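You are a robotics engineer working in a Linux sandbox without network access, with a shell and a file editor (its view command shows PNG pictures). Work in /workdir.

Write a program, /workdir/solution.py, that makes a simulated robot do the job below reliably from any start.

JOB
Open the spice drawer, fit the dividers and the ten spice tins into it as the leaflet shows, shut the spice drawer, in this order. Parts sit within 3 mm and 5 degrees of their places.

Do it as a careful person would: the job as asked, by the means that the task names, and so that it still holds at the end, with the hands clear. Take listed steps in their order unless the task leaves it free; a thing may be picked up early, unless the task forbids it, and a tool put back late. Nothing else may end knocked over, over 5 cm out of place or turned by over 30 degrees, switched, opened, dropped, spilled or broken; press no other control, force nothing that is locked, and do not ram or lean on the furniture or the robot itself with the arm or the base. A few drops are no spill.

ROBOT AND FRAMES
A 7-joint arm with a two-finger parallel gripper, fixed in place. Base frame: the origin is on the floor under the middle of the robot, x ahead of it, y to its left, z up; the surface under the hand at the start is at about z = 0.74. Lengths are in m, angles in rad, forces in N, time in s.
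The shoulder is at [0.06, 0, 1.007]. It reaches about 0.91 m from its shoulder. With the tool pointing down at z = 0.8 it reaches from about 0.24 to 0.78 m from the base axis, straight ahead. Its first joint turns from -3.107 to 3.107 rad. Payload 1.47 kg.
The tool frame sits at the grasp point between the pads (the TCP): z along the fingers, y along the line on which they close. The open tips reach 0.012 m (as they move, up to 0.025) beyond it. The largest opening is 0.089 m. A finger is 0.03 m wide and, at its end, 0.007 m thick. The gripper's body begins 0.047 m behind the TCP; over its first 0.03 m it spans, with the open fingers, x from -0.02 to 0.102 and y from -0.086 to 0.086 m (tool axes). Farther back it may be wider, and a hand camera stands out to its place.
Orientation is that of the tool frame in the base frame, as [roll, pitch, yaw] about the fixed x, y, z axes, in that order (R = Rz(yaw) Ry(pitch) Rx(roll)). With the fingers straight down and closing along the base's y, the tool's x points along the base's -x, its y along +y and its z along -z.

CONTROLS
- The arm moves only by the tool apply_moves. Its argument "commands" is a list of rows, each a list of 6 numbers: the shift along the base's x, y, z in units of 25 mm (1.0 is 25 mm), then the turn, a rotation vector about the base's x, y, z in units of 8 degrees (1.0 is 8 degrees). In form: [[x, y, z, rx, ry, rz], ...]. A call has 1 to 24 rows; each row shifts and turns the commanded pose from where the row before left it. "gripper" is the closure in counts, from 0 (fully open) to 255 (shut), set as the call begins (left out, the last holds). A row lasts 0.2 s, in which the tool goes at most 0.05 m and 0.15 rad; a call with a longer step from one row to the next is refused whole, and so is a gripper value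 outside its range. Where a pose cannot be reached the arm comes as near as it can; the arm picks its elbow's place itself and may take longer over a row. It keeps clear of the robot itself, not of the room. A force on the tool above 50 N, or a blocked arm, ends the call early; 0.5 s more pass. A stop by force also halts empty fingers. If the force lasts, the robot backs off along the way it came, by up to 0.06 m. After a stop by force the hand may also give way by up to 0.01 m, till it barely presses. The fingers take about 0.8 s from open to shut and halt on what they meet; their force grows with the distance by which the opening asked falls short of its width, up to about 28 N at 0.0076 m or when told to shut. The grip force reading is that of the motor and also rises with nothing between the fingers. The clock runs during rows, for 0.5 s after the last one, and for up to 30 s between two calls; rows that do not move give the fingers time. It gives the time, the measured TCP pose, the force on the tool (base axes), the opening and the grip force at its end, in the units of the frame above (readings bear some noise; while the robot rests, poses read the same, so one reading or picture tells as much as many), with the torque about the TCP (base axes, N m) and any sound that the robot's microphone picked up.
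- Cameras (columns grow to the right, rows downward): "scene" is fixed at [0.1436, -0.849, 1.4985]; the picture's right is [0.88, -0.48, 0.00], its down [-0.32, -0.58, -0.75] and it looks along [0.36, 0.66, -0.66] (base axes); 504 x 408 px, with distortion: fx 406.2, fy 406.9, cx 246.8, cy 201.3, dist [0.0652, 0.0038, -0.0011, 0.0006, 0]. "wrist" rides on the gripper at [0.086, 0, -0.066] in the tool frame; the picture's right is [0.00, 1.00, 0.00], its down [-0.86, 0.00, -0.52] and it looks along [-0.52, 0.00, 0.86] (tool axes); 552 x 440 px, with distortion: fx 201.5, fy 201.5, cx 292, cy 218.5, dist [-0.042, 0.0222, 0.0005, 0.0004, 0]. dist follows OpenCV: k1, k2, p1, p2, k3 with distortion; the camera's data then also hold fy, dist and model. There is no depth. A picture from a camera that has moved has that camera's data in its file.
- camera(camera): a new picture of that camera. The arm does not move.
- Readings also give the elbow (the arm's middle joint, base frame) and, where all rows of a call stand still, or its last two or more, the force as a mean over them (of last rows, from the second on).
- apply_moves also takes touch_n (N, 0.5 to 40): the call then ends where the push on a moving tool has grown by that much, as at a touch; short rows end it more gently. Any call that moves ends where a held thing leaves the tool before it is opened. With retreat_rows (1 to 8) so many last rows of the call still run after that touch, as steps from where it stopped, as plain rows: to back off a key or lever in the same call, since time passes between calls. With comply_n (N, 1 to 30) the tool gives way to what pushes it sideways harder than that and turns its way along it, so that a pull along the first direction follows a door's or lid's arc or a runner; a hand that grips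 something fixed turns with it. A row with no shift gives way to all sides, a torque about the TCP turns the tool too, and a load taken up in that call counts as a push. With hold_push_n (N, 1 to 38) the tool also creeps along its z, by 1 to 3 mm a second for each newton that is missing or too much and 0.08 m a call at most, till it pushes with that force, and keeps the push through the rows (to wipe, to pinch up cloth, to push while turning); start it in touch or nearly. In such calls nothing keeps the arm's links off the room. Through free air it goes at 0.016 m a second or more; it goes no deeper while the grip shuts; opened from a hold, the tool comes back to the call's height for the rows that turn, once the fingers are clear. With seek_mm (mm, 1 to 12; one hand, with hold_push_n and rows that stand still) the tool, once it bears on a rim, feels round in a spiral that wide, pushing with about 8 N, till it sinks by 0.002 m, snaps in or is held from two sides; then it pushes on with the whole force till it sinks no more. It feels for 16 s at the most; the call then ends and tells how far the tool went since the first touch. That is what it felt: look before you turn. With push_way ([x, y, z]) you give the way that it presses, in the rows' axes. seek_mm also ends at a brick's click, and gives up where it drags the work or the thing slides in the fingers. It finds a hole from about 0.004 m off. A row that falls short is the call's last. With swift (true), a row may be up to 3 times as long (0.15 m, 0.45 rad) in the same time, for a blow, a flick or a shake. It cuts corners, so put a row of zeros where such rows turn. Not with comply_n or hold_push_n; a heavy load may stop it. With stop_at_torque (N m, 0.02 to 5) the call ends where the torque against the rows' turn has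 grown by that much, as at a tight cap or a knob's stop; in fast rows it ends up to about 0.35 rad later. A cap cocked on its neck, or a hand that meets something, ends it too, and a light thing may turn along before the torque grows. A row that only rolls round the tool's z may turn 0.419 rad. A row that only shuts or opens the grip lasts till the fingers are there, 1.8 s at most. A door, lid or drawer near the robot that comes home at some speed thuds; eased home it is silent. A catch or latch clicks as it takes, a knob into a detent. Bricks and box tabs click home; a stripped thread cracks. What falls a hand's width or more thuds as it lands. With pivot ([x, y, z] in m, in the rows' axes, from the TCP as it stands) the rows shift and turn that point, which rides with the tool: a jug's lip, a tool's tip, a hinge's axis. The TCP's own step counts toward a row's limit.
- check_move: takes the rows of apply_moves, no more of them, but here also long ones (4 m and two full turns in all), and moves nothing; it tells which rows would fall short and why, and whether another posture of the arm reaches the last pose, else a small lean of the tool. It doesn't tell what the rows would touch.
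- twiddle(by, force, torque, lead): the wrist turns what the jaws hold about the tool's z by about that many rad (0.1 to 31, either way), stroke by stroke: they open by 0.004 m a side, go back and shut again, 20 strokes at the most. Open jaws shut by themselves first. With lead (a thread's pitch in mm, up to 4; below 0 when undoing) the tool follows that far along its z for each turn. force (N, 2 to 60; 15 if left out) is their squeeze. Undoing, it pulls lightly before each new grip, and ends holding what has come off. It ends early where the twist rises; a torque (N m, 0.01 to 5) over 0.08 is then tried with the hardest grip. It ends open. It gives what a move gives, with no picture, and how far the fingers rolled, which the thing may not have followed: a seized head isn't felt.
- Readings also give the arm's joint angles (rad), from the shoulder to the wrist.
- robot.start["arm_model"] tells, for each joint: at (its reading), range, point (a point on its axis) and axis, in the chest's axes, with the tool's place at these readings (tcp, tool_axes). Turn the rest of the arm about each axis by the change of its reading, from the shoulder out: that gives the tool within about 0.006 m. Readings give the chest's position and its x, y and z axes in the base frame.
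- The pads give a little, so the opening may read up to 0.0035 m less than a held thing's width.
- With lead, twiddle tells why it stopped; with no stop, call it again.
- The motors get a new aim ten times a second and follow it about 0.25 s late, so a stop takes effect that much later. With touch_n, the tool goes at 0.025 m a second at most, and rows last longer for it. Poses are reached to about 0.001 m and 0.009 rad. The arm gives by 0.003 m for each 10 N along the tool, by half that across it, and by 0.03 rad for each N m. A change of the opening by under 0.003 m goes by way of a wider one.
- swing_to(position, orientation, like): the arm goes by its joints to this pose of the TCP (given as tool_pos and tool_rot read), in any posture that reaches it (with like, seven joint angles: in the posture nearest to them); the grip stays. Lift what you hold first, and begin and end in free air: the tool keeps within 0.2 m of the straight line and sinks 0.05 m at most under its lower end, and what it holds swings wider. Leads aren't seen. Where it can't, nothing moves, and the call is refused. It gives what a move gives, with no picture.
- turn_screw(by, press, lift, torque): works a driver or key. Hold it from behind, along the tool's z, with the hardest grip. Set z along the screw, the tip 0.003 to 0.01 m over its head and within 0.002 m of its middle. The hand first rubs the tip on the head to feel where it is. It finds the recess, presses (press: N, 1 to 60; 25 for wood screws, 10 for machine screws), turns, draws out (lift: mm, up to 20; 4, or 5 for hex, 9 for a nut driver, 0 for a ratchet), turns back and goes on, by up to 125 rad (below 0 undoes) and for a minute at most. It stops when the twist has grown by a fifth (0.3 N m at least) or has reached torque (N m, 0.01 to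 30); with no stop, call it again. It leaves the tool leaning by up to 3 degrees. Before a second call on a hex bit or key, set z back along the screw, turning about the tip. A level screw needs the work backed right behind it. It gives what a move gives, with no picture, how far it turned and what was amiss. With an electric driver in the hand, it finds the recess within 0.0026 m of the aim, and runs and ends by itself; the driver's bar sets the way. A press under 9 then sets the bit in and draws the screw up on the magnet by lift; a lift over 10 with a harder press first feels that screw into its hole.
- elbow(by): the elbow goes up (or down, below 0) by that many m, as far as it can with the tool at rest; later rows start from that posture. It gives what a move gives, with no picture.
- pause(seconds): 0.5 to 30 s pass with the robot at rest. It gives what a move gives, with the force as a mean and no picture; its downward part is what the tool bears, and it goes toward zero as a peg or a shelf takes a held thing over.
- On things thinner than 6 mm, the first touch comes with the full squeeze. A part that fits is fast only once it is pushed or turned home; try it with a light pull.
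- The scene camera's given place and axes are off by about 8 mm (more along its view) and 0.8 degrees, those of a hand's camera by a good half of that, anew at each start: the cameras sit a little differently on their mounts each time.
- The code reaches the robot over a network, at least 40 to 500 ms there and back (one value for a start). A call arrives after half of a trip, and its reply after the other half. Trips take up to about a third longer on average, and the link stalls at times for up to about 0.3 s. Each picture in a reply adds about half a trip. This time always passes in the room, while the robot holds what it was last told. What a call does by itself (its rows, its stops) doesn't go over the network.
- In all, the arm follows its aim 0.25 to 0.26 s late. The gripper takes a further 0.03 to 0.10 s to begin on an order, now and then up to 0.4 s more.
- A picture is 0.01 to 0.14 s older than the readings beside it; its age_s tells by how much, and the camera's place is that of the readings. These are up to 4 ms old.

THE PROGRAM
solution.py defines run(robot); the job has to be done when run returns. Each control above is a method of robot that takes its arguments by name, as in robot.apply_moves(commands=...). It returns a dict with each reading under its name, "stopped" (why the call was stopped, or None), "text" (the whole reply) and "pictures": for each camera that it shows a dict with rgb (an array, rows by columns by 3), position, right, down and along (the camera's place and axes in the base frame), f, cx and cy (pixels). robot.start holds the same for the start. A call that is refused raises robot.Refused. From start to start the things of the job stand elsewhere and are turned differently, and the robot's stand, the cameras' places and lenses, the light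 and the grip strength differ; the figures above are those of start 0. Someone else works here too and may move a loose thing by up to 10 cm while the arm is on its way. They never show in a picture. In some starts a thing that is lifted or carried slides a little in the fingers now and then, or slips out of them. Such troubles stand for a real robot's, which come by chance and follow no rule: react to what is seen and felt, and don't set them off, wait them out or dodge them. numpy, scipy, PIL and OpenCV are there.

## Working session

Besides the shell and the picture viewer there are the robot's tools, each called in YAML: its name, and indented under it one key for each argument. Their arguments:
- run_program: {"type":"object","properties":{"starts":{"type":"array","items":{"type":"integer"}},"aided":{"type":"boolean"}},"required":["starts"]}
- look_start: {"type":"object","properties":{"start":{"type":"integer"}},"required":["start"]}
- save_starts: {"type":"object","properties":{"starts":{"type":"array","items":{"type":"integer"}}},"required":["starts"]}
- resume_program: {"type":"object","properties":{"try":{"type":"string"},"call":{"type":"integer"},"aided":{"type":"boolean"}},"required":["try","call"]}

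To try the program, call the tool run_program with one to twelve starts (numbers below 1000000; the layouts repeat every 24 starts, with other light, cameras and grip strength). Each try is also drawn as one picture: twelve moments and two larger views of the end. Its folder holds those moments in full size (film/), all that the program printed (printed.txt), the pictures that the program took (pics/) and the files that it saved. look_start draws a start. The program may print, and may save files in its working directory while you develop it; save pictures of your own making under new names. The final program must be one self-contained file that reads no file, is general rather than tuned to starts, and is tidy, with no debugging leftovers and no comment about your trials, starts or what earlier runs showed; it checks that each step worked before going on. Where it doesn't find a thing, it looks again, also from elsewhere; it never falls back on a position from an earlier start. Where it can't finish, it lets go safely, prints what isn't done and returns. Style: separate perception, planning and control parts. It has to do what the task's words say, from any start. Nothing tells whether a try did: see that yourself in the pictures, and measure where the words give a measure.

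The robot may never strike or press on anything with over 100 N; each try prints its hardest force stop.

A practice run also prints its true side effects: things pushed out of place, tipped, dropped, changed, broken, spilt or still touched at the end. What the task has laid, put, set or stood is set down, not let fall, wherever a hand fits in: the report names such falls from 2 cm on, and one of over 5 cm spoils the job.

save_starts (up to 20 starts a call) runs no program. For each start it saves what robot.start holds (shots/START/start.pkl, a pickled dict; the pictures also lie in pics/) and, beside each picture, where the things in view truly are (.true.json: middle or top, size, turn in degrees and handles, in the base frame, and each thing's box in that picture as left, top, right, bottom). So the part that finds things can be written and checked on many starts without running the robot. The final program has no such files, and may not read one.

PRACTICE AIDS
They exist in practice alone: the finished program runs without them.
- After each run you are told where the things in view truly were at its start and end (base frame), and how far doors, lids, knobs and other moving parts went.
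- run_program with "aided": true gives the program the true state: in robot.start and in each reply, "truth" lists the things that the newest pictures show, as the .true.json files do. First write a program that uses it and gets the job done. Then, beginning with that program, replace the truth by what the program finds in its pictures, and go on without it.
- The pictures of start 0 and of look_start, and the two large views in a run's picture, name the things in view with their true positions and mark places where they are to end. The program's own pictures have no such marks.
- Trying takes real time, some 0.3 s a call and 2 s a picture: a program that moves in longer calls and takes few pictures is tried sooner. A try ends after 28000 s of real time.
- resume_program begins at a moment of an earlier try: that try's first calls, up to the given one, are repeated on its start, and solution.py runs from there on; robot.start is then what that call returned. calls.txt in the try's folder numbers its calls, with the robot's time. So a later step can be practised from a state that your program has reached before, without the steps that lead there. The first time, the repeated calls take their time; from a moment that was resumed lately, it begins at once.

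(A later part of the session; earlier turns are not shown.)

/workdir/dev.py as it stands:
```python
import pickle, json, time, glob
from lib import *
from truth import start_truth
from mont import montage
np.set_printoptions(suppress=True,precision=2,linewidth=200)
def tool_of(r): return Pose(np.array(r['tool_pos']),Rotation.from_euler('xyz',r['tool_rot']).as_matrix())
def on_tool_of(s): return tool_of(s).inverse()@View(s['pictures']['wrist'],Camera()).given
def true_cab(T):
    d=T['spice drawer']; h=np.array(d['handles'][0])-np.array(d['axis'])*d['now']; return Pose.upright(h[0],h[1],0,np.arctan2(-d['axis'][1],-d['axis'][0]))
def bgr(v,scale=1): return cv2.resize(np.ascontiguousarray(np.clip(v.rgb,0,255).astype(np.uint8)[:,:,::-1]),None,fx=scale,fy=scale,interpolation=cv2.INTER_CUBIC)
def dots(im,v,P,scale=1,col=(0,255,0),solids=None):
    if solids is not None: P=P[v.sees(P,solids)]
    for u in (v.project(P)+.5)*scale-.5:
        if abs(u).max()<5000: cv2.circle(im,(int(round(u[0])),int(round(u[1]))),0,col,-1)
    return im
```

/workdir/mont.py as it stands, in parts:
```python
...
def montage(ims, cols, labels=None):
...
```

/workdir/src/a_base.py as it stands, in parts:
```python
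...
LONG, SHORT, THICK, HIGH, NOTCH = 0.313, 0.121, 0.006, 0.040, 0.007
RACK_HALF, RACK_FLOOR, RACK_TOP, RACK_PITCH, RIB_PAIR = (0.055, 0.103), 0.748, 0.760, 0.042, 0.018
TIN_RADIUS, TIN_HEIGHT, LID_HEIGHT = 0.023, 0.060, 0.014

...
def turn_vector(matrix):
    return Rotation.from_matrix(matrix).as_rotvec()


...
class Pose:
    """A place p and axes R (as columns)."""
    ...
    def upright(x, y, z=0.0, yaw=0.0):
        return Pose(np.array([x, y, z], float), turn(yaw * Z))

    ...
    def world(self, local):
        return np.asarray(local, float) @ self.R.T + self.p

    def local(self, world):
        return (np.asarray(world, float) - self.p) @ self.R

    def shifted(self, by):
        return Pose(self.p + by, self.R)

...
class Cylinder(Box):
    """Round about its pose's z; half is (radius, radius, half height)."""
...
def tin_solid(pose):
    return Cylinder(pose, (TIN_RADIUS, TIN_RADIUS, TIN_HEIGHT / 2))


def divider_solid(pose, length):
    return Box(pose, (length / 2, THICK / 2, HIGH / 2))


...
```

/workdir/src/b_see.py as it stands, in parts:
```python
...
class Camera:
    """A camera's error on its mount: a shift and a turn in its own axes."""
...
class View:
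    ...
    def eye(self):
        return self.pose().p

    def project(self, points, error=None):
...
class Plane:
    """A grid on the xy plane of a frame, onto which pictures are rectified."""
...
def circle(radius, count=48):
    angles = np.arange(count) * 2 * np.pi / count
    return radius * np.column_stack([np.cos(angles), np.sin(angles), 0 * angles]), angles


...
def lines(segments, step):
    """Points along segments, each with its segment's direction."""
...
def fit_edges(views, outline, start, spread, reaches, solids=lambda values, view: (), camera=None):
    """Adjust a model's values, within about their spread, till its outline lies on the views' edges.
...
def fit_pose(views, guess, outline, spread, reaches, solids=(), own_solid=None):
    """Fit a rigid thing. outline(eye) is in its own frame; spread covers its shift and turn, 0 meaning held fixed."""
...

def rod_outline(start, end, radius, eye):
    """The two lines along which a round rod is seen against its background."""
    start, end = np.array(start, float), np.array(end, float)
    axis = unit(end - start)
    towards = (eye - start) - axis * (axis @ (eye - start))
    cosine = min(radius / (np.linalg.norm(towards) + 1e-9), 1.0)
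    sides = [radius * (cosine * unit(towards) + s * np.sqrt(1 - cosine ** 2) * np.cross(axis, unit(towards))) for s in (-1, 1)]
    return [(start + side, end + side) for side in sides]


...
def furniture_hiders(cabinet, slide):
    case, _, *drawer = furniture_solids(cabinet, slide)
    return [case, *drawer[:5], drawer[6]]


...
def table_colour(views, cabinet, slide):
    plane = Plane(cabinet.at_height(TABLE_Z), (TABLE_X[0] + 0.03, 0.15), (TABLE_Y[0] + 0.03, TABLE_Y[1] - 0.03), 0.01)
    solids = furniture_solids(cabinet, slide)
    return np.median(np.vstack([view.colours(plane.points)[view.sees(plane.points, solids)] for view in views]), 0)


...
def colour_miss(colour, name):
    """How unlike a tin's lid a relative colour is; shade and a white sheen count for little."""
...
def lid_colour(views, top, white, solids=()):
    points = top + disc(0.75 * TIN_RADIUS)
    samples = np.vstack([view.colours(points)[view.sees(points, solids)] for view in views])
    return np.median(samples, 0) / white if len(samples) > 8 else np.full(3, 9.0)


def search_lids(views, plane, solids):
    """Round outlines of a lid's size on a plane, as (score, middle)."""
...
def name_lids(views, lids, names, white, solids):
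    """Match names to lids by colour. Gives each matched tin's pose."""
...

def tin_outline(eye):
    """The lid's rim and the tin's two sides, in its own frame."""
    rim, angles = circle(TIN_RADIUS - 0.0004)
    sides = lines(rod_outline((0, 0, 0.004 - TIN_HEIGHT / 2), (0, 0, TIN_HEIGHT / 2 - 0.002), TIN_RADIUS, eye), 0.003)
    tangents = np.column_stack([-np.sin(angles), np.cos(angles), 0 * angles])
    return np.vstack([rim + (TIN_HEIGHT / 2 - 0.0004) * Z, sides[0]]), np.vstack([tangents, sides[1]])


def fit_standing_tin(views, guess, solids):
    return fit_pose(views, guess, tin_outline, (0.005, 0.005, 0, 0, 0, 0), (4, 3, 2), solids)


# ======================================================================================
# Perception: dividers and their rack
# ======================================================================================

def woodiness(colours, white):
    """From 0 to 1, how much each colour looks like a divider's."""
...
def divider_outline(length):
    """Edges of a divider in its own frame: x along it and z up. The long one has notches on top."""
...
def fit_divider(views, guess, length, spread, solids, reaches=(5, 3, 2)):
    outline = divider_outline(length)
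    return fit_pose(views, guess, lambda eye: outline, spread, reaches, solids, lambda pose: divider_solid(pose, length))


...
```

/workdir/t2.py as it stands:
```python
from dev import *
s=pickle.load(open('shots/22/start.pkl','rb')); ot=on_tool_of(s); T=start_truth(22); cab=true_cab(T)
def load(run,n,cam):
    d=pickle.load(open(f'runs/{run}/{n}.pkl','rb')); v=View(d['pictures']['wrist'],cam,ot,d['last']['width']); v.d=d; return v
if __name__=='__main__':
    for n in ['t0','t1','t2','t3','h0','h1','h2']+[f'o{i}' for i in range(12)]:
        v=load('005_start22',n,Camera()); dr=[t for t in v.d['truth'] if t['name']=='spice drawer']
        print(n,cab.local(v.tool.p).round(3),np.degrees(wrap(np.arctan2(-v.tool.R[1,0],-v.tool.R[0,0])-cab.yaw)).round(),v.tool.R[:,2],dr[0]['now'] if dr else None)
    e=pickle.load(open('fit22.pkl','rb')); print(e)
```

View /workdir/pics/tmp.png

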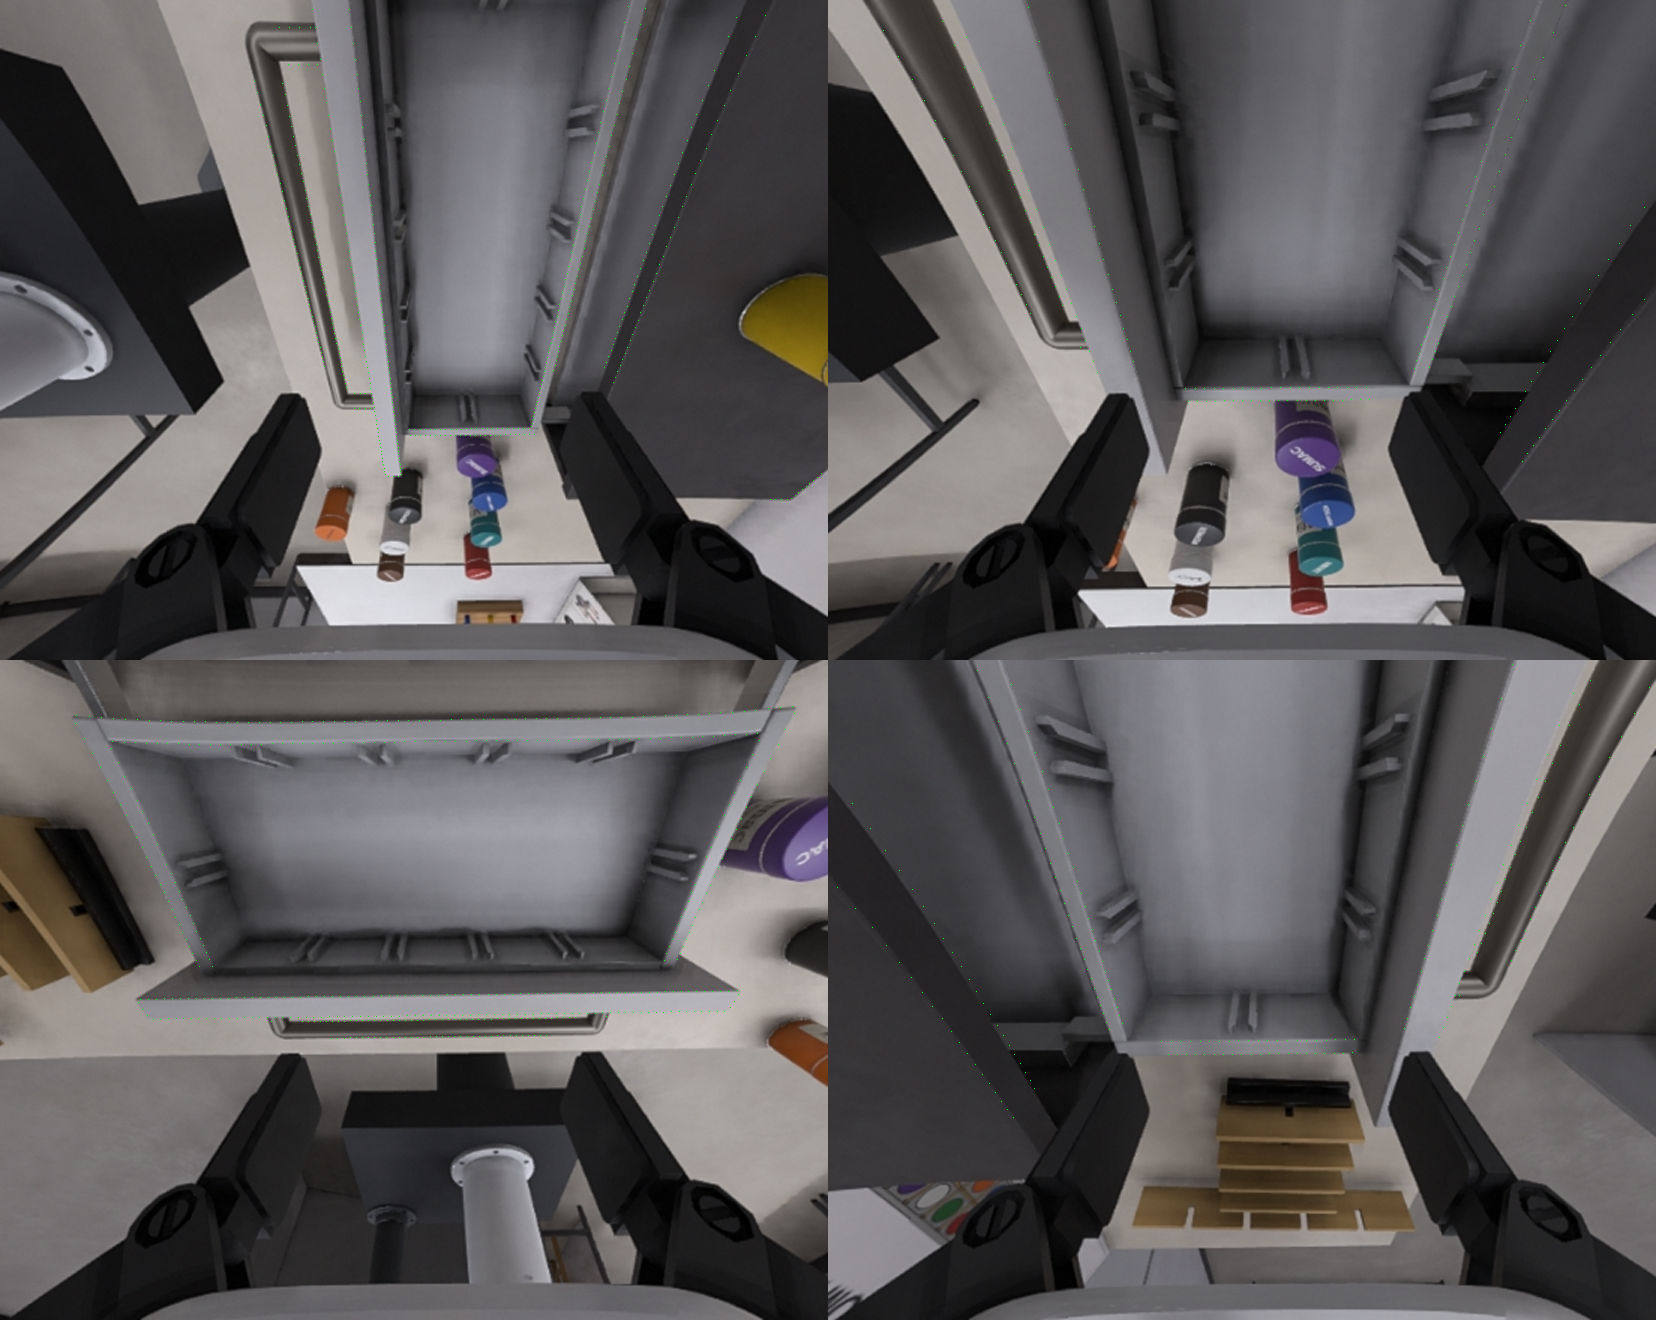

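```bash
cd /workdir; cat > t4.py <<'E'
from t2 import *
cam=Camera(); cam.error=np.array([-0.9,0.2,6.0,-4.5,4.3,3.8])*1e-3
names=list(TIN_COLOURS)
def tins_of(v): return {t['name'][:-4]:t for t in v.d['truth'] if t['name'].endswith('tin')}
if __name__=='__main__':
  white=table_colour([load('006_start22','a0',cam),load('006_start22','ta0',cam)],cab,0); print(white)
  sol=furniture_hiders(cab,0)
  for i in range(10):
    v=load('006_start22',f'ta{i}',cam); t=time.time()
    pl=Plane(Pose.upright(*v.tool.p[:2],0.80),(-0.16,0.16),(-0.16,0.16),0.002)
    lids=search_lids([v],pl,sol); t1=time.time()
    found=name_lids([v],lids,names,white,sol); TT=tins_of(v)
    print(i,names[i],'lids',len(lids),[round(s,2) for s,_ in lids],round(t1-t,2),round(time.time()-t1,2))
    for n,p in found.items():
        q,fit=fit_standing_tin([v],p,sol+[tin_solid(o) for m,o in found.items() if m!=n])
        if n in TT: print('    ',n,'d',round(np.linalg.norm((v.tool.p-p.p)[:2]),2),(p.p-TT[n]['centre'])*1e3,(q.p-TT[n]['centre'])*1e3,round(fit.support,2),fit.count,'col',round(float(colour_miss(lid_colour([v],q.p+0.03*Z,white),n)),1))
        else: print('    FALSE',n,p.p,round(fit.support,2))
E
python t4.py
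```

```text
[143.88 136.91 132.18]
0 paprika lids 14 [np.float64(0.9), np.float64(0.85), np.float64(0.74), np.float64(0.65), np.float64(0.52), np.float64(0.51), np.float64(0.42), np.float64(0.39), np.float64(0.36), np.float64(0.35), np.float64(0.34), np.float64(0.33), np.float64(0.32), np.float64(0.25)] 0.08 0.03
     paprika d 0.08 [1.62 1.94 0.  ] [ 0.23 -0.52  0.  ] 0.66 70 col 1.4
     basil d 0.19 [-23.38 -94.06   0.  ] [-23.09 -91.86   0.  ] 0.15 84 col 1.1
     salt d 0.16 [ 1.62 -3.06  0.  ] [ 0.39 -0.84  0.  ] 0.93 84 col 1.3
     pepper d 0.13 [ 54.62 -69.06   0.  ] [ 55.8  -66.46   0.  ] 0.38 53 col 4.4
1 basil lids 11 [np.float64(0.88), np.float64(0.8), np.float64(0.71), np.float64(0.7), np.float64(0.69), np.float64(0.45), np.float64(0.44), np.float64(0.44), np.float64(0.4), np.float64(0.28), np.float64(0.27)] 0.06 0.02
     basil d 0.0 [ 2.67 -2.19  0.  ] [ 1.06 -0.73  0.  ] 0.69 84 col 1.0
     salt d 0.09 [187.67 184.81   0.  ] [186.87 184.06   0.  ] 0.4 84 col 3.4
     sumac d 0.16 [15.67 -5.19  0.  ] [19.06 -3.28  0.  ] 0.46 74 col 3.2
     pepper d 0.07 [186.67  38.81   0.  ] [184.77  39.05   0.  ] 0.34 61 col 3.2
     mint d 0.19 [ 1.67 -2.19  0.  ] [-0.3  -0.01  0.  ] 0.69 72 col 4.3
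     cinnamon d 0.13 [253.67 125.81   0.  ] [250.9  124.73   0.  ] 0.17 84 col 1.7
2 salt lids 22 [np.float64(0.92), np.float64(0.91), np.float64(0.91), np.float64(0.84), np.float64(0.79), np.float64(0.66), np.float64(0.63), np.float64(0.56), np.float64(0.52), np.float64(0.45), np.float64(0.45), np.float64(0.4), np.float64(0.4), np.float64(0.39), np.float64(0.39), np.float64(0.39), np.float64(0.38), np.float64(0.38), np.float64(0.35), np.float64(0.35), np.float64(0.31), np.float64(0.27)] 0.07 0.05
     basil d 0.06 [ -47.7  -421.74    4.  ] [ -46.73 -417.74    4.  ] 0.38 76 col 4.7
     salt d 0.0 [ 1.3  -1.74  0.  ] [-0.09 -0.43  0.  ] 0.85 84 col 0.4
     poppy seed d 0.19 [-0.7  -1.74  0.  ] [ 0.62 -0.18  0.  ] 0.75 84 col 1.4
     turmeric d 0.1 [1.3  1.26 0.  ] [-0.06  0.17  0.  ] 0.86 84 col 1.4
     pepper d 0.18 [-169.7    10.26    0.  ] [-169.28   11.88    0.  ] 0.28 79 col 0.7
     mint d 0.15 [5.3  1.26 0.  ] [2.23 0.46 0.  ] 0.44 84 col 2.9
     cinnamon d 0.1 [-0.7  -0.74  0.  ] [-0.56 -0.78  0.  ] 0.5 84 col 3.1
3 sumac lids 17 [np.float64(0.93), np.float64(0.89), np.float64(0.66), np.float64(0.61), np.float64(0.58), np.float64(0.53), np.float64(0.49), np.float64(0.49), np.float64(0.49), np.float64(0.47), np.float64(0.41), np.float64(0.4), np.float64(0.39), np.float64(0.36), np.float64(0.29), np.float64(0.29), np.float64(0.25)] 0.07 0.04
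     salt d 0.14 [ -76.82 -310.56   -3.  ] [ -79.58 -308.58   -3.  ] 0.71 84 col 2.6
     sumac d 0.0 [-0.82  1.44  0.  ] [-0.79  0.01  0.  ] 0.71 84 col 0.7
     poppy seed d 0.08 [-0.82 -2.56  0.  ] [-0.62 -1.59  0.  ] 0.63 84 col 3.4
     pepper d 0.1 [180.18 139.44   0.  ] [180.67 140.01   0.  ] 0.25 65 col 1.3
     mint d 0.14 [19.18 42.44  0.  ] [19.03 41.69  0.  ] 0.31 84 col 3.1
     cinnamon d 0.09 [125.18 392.44   0.  ] [123.16 393.65   0.  ] 0.38 58 col 4.2
4 curry lids 4 [np.float64(0.76), np.float64(0.59), np.float64(0.3), np.float64(0.27)] 0.06 0.01
     poppy seed d 0.2 [16.66  7.74  0.  ] [17.55 12.45  0.  ] 0.56 72 col 3.7
     pepper d 0.16 [141.66  90.74   0.  ] [142.    90.78   0.  ] 0.51 69 col 3.5
5 poppy seed lids 18 [np.float64(0.91), np.float64(0.84), np.float64(0.73), np.float64(0.68), np.float64(0.59), np.float64(0.59), np.float64(0.57), np.float64(0.48), np.float64(0.47), np.float64(0.47), np.float64(0.41), np.float64(0.39), np.float64(0.38), np.float64(0.3), np.float64(0.3), np.float64(0.28), np.float64(0.27), np.float64(0.26)] 0.07 0.04
     basil d 0.06 [   1.45 -386.58    4.  ] [   0.3  -386.16    4.  ] 0.29 69 col 5.5
     salt d 0.07 [  47.45 -238.58   -5.  ] [  45.53 -238.17   -5.  ] 0.16 75 col 3.0
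     poppy seed d 0.01 [ 2.45 -1.58  0.  ] [-0.14  0.19  0.  ] 0.68 84 col 0.5
     pepper d 0.12 [193.45 125.42   0.  ] [193.75 123.43   0.  ] 0.35 69 col 0.9
     mint d 0.1 [ 0.45 -1.58  0.  ] [-0.08 -0.8   0.  ] 0.63 84 col 2.3
     cinnamon d 0.13 [208.45 114.42   0.  ] [207.34 113.42   0.  ] 0.27 73 col 1.8
6 turmeric lids 21 [np.float64(0.9), np.float64(0.81), np.float64(0.59), np.float64(0.51), np.float64(0.47), np.float64(0.46), np.float64(0.45), np.float64(0.44), np.float64(0.41), np.float64(0.4), np.float64(0.4), np.float64(0.39), np.float64(0.38), np.float64(0.38), np.float64(0.36), np.float64(0.35), np.float64(0.35), np.float64(0.34), np.float64(0.33), np.float64(0.29), np.float64(0.27)] 0.07 0.05
     salt d 0.11 [-205.33 -492.86   -5.  ] [-206.98 -492.95   -5.  ] 0.06 84 col 1.7
     sumac d 0.16 [-43.33 -46.86   7.  ] [-43.75 -46.6    7.  ] 0.31 74 col 0.9
     curry d 0.19 [-37.33 -92.86   7.  ] [-37.7  -90.58   7.  ] 0.21 84 col 1.9
     turmeric d 0.0 [ 1.67 -1.86  0.  ] [ 0.03 -0.14  0.  ] 0.87 84 col 0.7
     pepper d 0.12 [-1.33 -0.86  0.  ] [ 0.6  -0.28  0.  ] 0.67 84 col 0.3
7 pepper lids 18 [np.float64(0.94), np.float64(0.68), np.float64(0.6), np.float64(0.53), np.float64(0.53), np.float64(0.49), np.float64(0.46), np.float64(0.45), np.float64(0.42), np.float64(0.42), np.float64(0.41), np.float64(0.37), np.float64(0.35), np.float64(0.34), np.float64(0.32), np.float64(0.27), np.float64(0.26), np.float64(0.25)] 0.08 0.04
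     salt d 0.11 [  25.04 -356.18   -3.  ] [  27.71 -357.39   -3.  ] 0.17 64 col 2.1
     curry d 0.15 [  3.04 -50.18   7.  ] [  1.78 -49.56   7.  ] 0.51 84 col 3.0
     pepper d 0.01 [ 3.04 -2.18  0.  ] [ 0.74 -0.39  0.  ] 0.71 84 col 0.2
     cinnamon d 0.15 [32.04 42.82  0.  ] [32.63 42.19  0.  ] 0.23 69 col 1.6
8 mint lids 15 [np.float64(0.95), np.float64(0.92), np.float64(0.71), np.float64(0.61), np.float64(0.61), np.float64(0.48), np.float64(0.38), np.float64(0.37), np.float64(0.35), np.float64(0.34), np.float64(0.29), np.float64(0.29), np.float64(0.28), np.float64(0.27), np.float64(0.25)] 0.07 0.04
     paprika d 0.07 [-0.12 -0.49  0.  ] [ 0.23 -0.59  0.  ] 0.82 84 col 3.6
     salt d 0.15 [  56.88 -224.49    2.  ] [  53.42 -224.85    2.  ] 0.32 63 col 3.0
     pepper d 0.16 [ 152.88 -259.49   -9.  ] [ 153.76 -258.95   -9.  ] 0.26 84 col 1.0
     mint d 0.0 [-0.12  1.51  0.  ] [0.48 0.38 0.  ] 0.75 84 col 1.3
     cinnamon d 0.2 [-0.12 -2.49  0.  ] [-0.62 -0.74  0.  ] 0.67 84 col 3.6
9 cinnamon lids 17 [np.float64(0.89), np.float64(0.78), np.float64(0.48), np.float64(0.47), np.float64(0.46), np.float64(0.41), np.float64(0.41), np.float64(0.4), np.float64(0.4), np.float64(0.39), np.float64(0.38), np.float64(0.33), np.float64(0.32), np.float64(0.3), np.float64(0.28), np.float64(0.26), np.float64(0.25)] 0.07 0.04
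     paprika d 0.15 [-39.03 -38.02   0.  ] [-38.71 -36.96   0.  ] 0.25 84 col 1.6
     salt d 0.17 [-195.03 -354.02    1.  ] [-196.99 -343.36    1.  ] 0.4 84 col 2.0
     pepper d 0.19 [-185.03 -392.02   -9.  ] [-184.49 -385.79   -9.  ] 0.21 68 col 0.9
     cinnamon d 0.0 [ 2.97 -2.02  0.  ] [ 0.72 -0.09  0.  ] 0.73 84 col 0.5
```

```bash
cd /workdir; cat > t5.py <<'E'
from t4 import *
ims=[]
for n,i in [('ta',1),('ta',7),('ta',2),('tc',1),('tc',2),('tc',7),('td',3),('td',6),('td',8)]:
    v=load('006_start22',f'{n}{i}',cam); TT=tins_of(v); t=TT[names[i]]
    p=Pose.upright(*t['centre']); im=bgr(v,3)
    pts=p.world(tin_outline(p.local(v.eye))[0]); dots(im,v,pts,3,solids=[])
    dots(im,v,p.world(circle(TIN_RADIUS)[0]-0.03*Z),3,(0,0,255),solids=[tin_solid(p)])
    c=(v.project(p.p)*3).astype(int); c=np.clip(c,280,[1656-280,1320-280])
    ims.append(im[c[1]-280:c[1]+280,c[0]-280:c[0]+280]); print(n,i,t.get('tilt'),v.tool.local(p.p)*1e3)
cv2.imwrite('pics/tmp.png',montage(ims,3))
E
python t5.py
```

```text
ta 1 0 [-0.19  1.81 97.7 ]
ta 7 0 [ 1.11 -3.9  99.25]
ta 2 0 [ -3.71  -4.97 100.47]
tc 1 0 [-1.43 -1.18 39.82]
tc 2 1 [-0.95 -0.28 40.22]
tc 7 0 [-1.11 -0.51 39.93]
td 3 0 [-1.49 -0.97 42.06]
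td 6 0 [-1.59 -0.99 38.71]
td 8 0 [-1.43 -1.2  39.41]
```

View /workdir/pics/tmp.png

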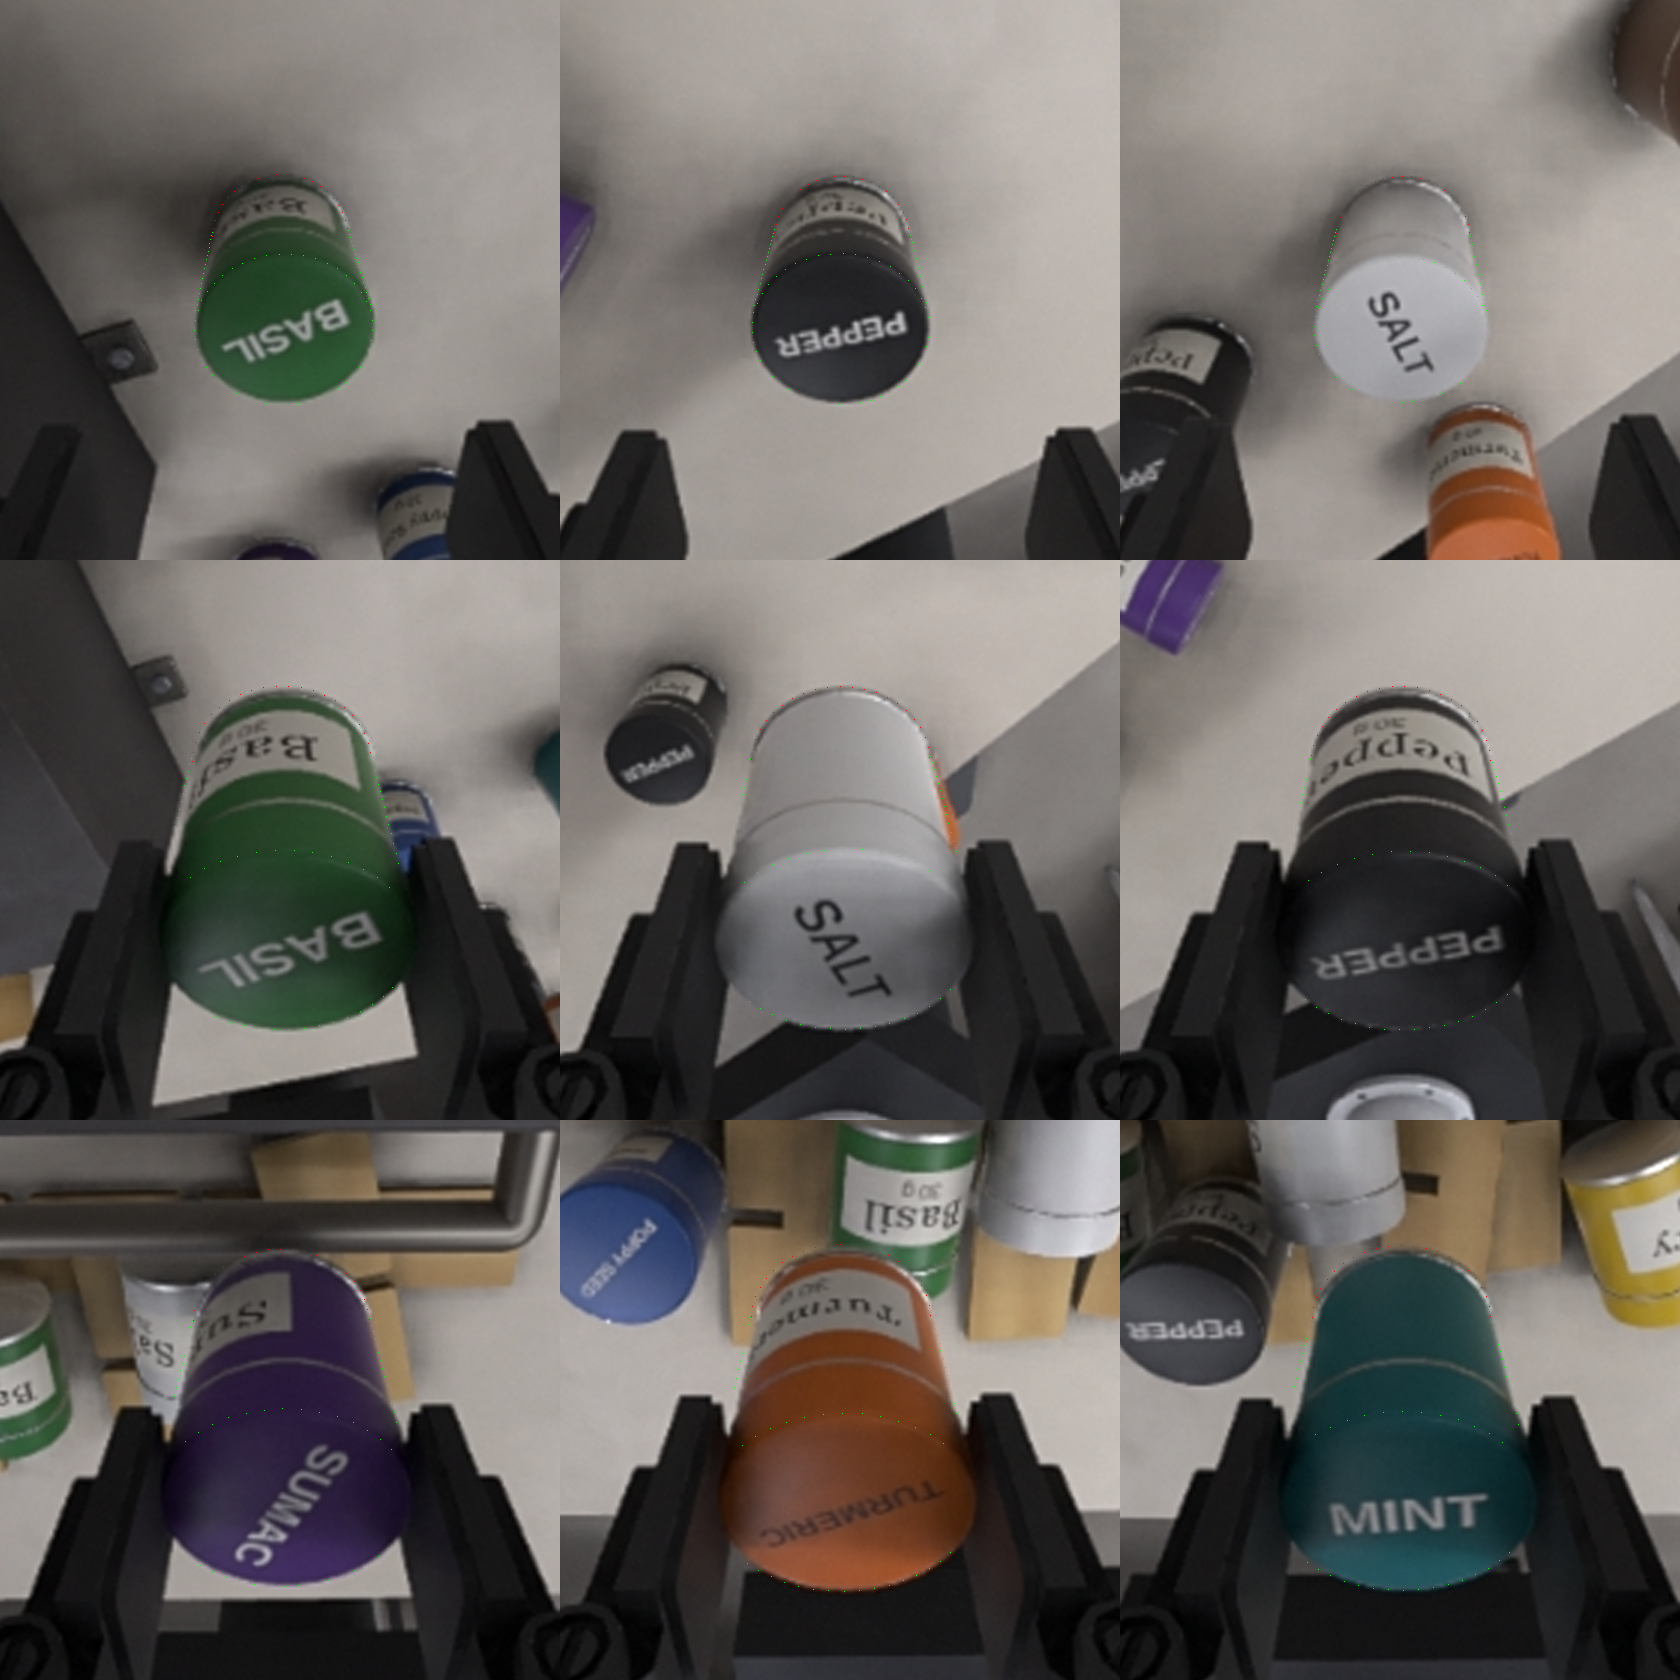

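```bash
cd /workdir; cat > t6.py <<'E'
from t4 import *
def outl(eye,rb,rl,rbot,rtop):
    rim,ang=circle(1.0); tang=np.column_stack([-np.sin(ang),np.cos(ang),0*ang])
    a=lines(rod_outline((0,0,-0.026),(0,0,0.012),rb,eye),0.003); b=lines(rod_outline((0,0,0.017),(0,0,0.028),rl,eye),0.003)
    return np.vstack([rim*rtop+0.0296*Z,rim*rbot-0.0296*Z,a[0],b[0]]),np.vstack([tang,tang,a[1],b[1]])
R=[]
for n in ['tb','tc','td']:
  for i in range(10):
    v=load('006_start22',f'{n}{i}',cam); TT=tins_of(v)
    if names[i] not in TT or i in(0,4): continue
    p=Pose.upright(*TT[names[i]]['centre'])
    def f(x,view):
        q=p.shifted(np.r_[x[4:6],0]); P,Tn=outl(p.local(v.eye),*x[:4]); return q.world(P),Tn
    fit=fit_edges([v],f,[0.0222,0.023,0.0225,0.0226,0,0],[0.001]*4+[0.0005]*2,(3,2,2),lambda x,view:[Cylinder(p,(0.022,0.022,0.03))])
    print(n,i,fit.values*1e3,round(fit.support,2)); R.append(fit.values)
print(np.median(R,0)*1e3)
E
python t6.py
```

```text
tb 1 [22.06 22.9  21.21 22.13 -0.12 -0.34] 0.85
tb 2 [22.17 22.71 22.35 22.7   0.07 -0.55] 0.83
tb 3 [22.02 22.79 22.61 22.38 -0.6  -0.14] 0.81
tb 5 [22.2  22.89 21.   22.45 -0.01  0.46] 0.82
tb 6 [22.26 22.78 22.34 22.66 -0.21  0.17] 0.88
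tb 7 [21.92 22.72 21.55 22.39 -0.16 -0.06] 0.76
tb 8 [21.85 22.79 21.4  22.4   0.19  0.46] 0.81
tb 9 [21.92 22.69 22.53 22.37  0.26 -0.2 ] 0.8
tc 1 [22.   23.   22.55 21.91 -0.7  -0.32] 0.78
tc 2 [22.41 23.   22.91 22.76  0.05  0.07] 0.95
tc 3 [22.13 23.   22.61 22.54 -0.32 -0.07] 0.86
tc 5 [22.57 23.   21.86 22.62 -0.25 -0.16] 0.68
tc 6 [22.1  23.   22.64 22.88 -0.62  0.2 ] 0.92
tc 7 [22.11 23.   22.53 22.65  0.21 -0.05] 0.82
tc 8 [21.97 23.   22.53 22.49 -0.44 -0.62] 0.87
tc 9 [22.19 23.   22.63 22.62  0.06  0.25] 0.82
td 1 [22.13 23.   22.65 21.99 -0.44 -0.81] 0.81
td 2 [22.23 23.   22.48 22.77 -0.41 -0.86] 0.82
td 3 [22.   23.   22.05 22.29  0.23 -0.4 ] 0.69
td 5 [22.2  23.   22.59 22.35 -0.18 -0.35] 0.84
td 6 [22.03 23.   22.49 22.13 -0.21 -0.6 ] 0.92
td 7 [22.09 23.   22.73 22.3  -0.3  -0.62] 0.82
td 8 [22.12 23.   22.67 22.03 -0.54 -0.71] 0.84
td 9 [21.95 23.   22.36 22.14 -0.01 -0.72] 0.76
[22.1  23.   22.53 22.4  -0.19 -0.26]
```

```bash
cd /workdir; python - <<'E'
s=open('src/b_see.py').read()
old=s[s.index("def tin_outline(eye):"):s.index("def fit_standing_tin(")]
new='''def tin_outline(eye):
    """What the eye sees of a tin's two rims and of its sides, in the tin's frame."""
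    rim, angles = circle(TIN_RADIUS - 0.0005)
    tangents = np.column_stack([-np.sin(angles), np.cos(angles), 0 * angles])
    facing = rim @ eye > 1.5 * TIN_RADIUS ** 2
    parts = []
    for end in (TIN_HEIGHT / 2 - 0.0004, 0.0004 - TIN_HEIGHT / 2):
        shown = facing | (eye[2] / end > 1)
        parts.append((rim[shown] + end * Z, tangents[shown]))
    if facing.any():
        seam = TIN_HEIGHT / 2 - LID_HEIGHT
        parts.append(lines(rod_outline((0, 0, 0.004 - TIN_HEIGHT / 2), (0, 0, seam - 0.003), BODY_RADIUS, eye)
                           + rod_outline((0, 0, seam + 0.001), (0, 0, TIN_HEIGHT / 2 - 0.002), TIN_RADIUS - 0.0002, eye), 0.003))
    return tuple(np.vstack(part) for part in zip(*parts))


'''
s=s.replace(old,new)
s=s.replace('''def rod_outline(''','''def fit_held(view, guess, outline, own_solid=None):
    """Where a part sits in the fingers now: it may have slid along them or swung about the closing axis."""
    fits = [fit_pose([view], guess.shifted(slid * view.tool.R[:, 2]), outline, (0.003, 0.001, 0.004, 0.004, 0.03, 0.004),
                     (6, 4, 3, 2), own_solid=own_solid) for slid in (0, 0.004, 0.008, 0.012)]
    return max(zip(fits, (0.03, 0, 0, 0)), key=lambda pair: pair[0][1].support + pair[1])[0]


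def rod_outline(''')
open('src/b_see.py','w').write(s)
s=open('src/a_base.py').read()
s=s.replace("TIN_RADIUS, TIN_HEIGHT, LID_HEIGHT = 0.023, 0.060, 0.014","TIN_RADIUS, BODY_RADIUS, TIN_HEIGHT, LID_HEIGHT = 0.023, 0.0221, 0.060, 0.014")
open('src/a_base.py','w').write(s)
E
cat src/a_base.py src/b_see.py > lib.py
cat > t7.py <<'E'
from t4 import *
def hy(tool): return np.arctan2(-tool.R[1,0],-tool.R[0,0])
for n in ['tc','td']:
  for i in range(10):
    v=load('006_start22',f'{n}{i}',cam); TT=tins_of(v)
    if names[i] not in TT or i in(0,4): continue
    g=v.tool@Pose(np.array([0,0,0.04]),np.diag([-1.,1,-1]))
    t=time.time(); p,fit=fit_held(v,g,tin_outline)
    print(n,i,'local',v.tool.local(p.p)*1e3,'err',(v.tool.local(p.p)-v.tool.local(TT[names[i]]['centre']))*1e3,'rot',np.degrees(turn_vector(g.R.T@p.R)),round(fit.support,2),round(time.time()-t,2))
ims=[]
for n in 'bdef':
  for i in range(5):
    v=load('006_start22',f'{n}{i}',cam); L=LONG if i==0 else SHORT
    D=sorted([t for t in v.d['truth'] if 'divider' in t['name']],key=lambda t:np.linalg.norm(v.tool.p-t['centre']))[0]
    o=divider_outline(L); t=time.time()
    if n=='b':
        g=Pose.upright(*(np.array(D['centre'])+[0.002,-0.001,0]),hy(v.tool)+0.02)
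        p,fit=fit_divider([v],g,L,(0.004,0.003,0,0,0,0.03),[])
    else:
        g=v.tool@Pose(np.array([0,0,0.029]),np.diag([-1.,1,-1]))
        p,fit=fit_held(v,g,lambda e:o,lambda q:divider_solid(q,L))
    print(n,i,'local',v.tool.local(p.p)*1e3,'err',(v.tool.local(p.p)-v.tool.local(D['centre']))*1e3,'rot',np.degrees(turn_vector(g.R.T@p.R)),round(fit.support,2),fit.count,D['tilt'],round(time.time()-t,2))
    if i<3 and n in 'bf':
        im=dots(bgr(v,2),v,p.world(o[0]),2,solids=[divider_solid(p,L)]); ims.append(im[:,300:860])
cv2.imwrite('pics/tmp.png',montage(ims,3))
E
python t7.py
```

```text
tc 1 local [-2.46 -0.51 40.45] err [-1.02  0.68  0.63] rot [0.01 1.14 0.  ] 0.79 0.11
tc 2 local [ 0.04 -0.37 39.34] err [ 0.98 -0.09 -0.88] rot [-0.05 -0.39 -0.  ] 0.89 0.11
tc 3 local [-1.76 -0.49 42.23] err [-0.54  0.23  0.03] rot [0.   1.49 0.  ] 0.88 0.11
tc 5 local [ 3.54 -0.49 40.03] err [-1.18  0.71  0.58] rot [-0.01  0.99 -0.  ] 0.77 0.11
tc 6 local [-1.87 -0.21 38.85] err [-0.08  0.38 -0.64] rot [ 0.02 -0.76  0.  ] 0.94 0.11
tc 7 local [-1.17 -0.56 40.04] err [-0.06 -0.06  0.12] rot [ 0.01  0.77 -0.  ] 0.8 0.11
tc 8 local [-1.56 -0.4  39.6 ] err [-0.19  0.88  0.24] rot [-0.04  0.25  0.  ] 0.86 0.11
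tc 9 local [-1.2  -0.08 40.84] err [ 0.06 -0.15 -0.28] rot [-0.03 -0.09 -0.  ] 0.84 0.11
td 1 local [-1.79 -0.3  40.12] err [-0.83  0.86  0.59] rot [-0.03  1.18  0.  ] 0.88 0.12
td 2 local [-0.6  -0.38 40.16] err [-0.82  1.02 -0.04] rot [-0.03  1.51  0.  ] 0.79 0.11
td 3 local [-1.89 -0.54 42.66] err [-0.4   0.43  0.59] rot [-0.05  2.02  0.  ] 0.86 0.11
td 5 local [ 4.1  -0.44 39.78] err [-0.08  0.42 -0.01] rot [-0.13  0.41  0.  ] 0.87 0.11
td 6 local [-2.27 -0.36 39.25] err [-0.68  0.63  0.54] rot [-0.07  0.75  0.  ] 0.93 0.11
td 7 local [-1.2  -0.43 39.78] err [-0.66  0.62  0.31] rot [-0.04  1.    0.  ] 0.88 0.11
td 8 local [-2.07 -0.44 39.7 ] err [-0.63  0.76  0.29] rot [-0.02  0.93 -0.  ] 0.93 0.11
td 9 local [-2.21 -0.24 47.34] err [-0.79  0.73  0.86] rot [ 0.05  0.62 -0.  ] 0.82 0.11
b 0 local [ 0.02 -0.36 62.34] err [1.07 0.46 0.  ] rot [ 0.    0.   -1.38] 0.93 176 0 0.02
b 1 local [ 2.85  0.48 62.73] err [4.18 0.62 0.01] rot [ 0.    0.   -1.42] 0.86 106 0 0.02
b 2 local [-0.69 -0.33 61.98] err [0.07 0.29 0.  ] rot [ 0.    0.   -1.46] 0.94 106 0 0.02
b 3 local [-1.45  0.7  62.57] err [0.7  0.58 0.01] rot [ 0.    0.   -1.26] 0.98 105 0 0.02
b 4 local [-1.24 -1.07 61.49] err [-0.36  0.31  0.  ] rot [ 0.    0.   -1.34] 0.99 106 0 0.02
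d 0 local [ 1.08  0.1  35.82] err [1.25 1.12 6.89] rot [0.01 4.93 0.25] 0.77 92 1 0.11
d 1 local [-1.24 -0.26 31.56] err [-0.05  0.62 -1.26] rot [-0.05  0.48  0.04] 0.98 49 0 0.09
d 2 local [-0.97 -0.21 28.16] err [-0.26  0.2  -0.49] rot [-0.08  0.27  0.04] 1.0 49 0 0.09
d 3 local [-0.59 -0.23 28.89] err [ 0.41  0.4  -1.11] rot [-0.08  0.26  0.05] 1.0 48 0 0.09
d 4 local [-1.96 -0.23 27.61] err [-0.18  0.6  -0.39] rot [-0.07  0.23  0.03] 0.98 49 0 0.09
e 0 local [-0.44 -0.21 30.09] err [-0.23  0.29  1.52] rot [ 0.   -0.05  0.07] 0.81 73 0 0.11
e 1 local [-0.29 -0.27 30.51] err [ 0.76  0.11 -2.18] rot [0.01 1.19 0.01] 0.94 49 0 0.09
e 2 local [-0.09 -0.27 27.24] err [ 0.88  0.31 -1.3 ] rot [-0.02  0.95  0.02] 0.96 49 0 0.09
e 3 local [ 0.1  -0.29 28.23] err [ 1.02  0.2  -1.92] rot [-0.01  0.7   0.04] 0.94 48 0 0.09
e 4 local [-0.06 -0.22 27.62] err [ 2.43  0.49 -1.21] rot [ 0.02 -0.72 -0.  ] 0.67 49 0 0.11
f 0 local [-0.43 -0.19 30.09] err [0.43 0.32 0.63] rot [ 0.   -0.04  0.06] 0.85 72 0 0.11
f 1 local [-0.55 -0.27 30.78] err [ 0.41  0.84 -1.77] rot [0.   0.96 0.01] 0.96 49 0 0.1
f 2 local [-0.2  -0.25 27.27] err [ 1.2   0.03 -1.18] rot [ 0.01  0.78 -0.  ] 0.94 49 0 0.1
f 3 local [-0.75 -0.25 29.22] err [ 0.07  0.7  -0.69] rot [ 0.04 -0.06  0.01] 0.94 48 0 0.1
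f 4 local [ 0.1  -0.26 27.84] err [ 1.94  0.22 -0.63] rot [-0.   -1.14  0.02] 0.92 49 0 0.1
```

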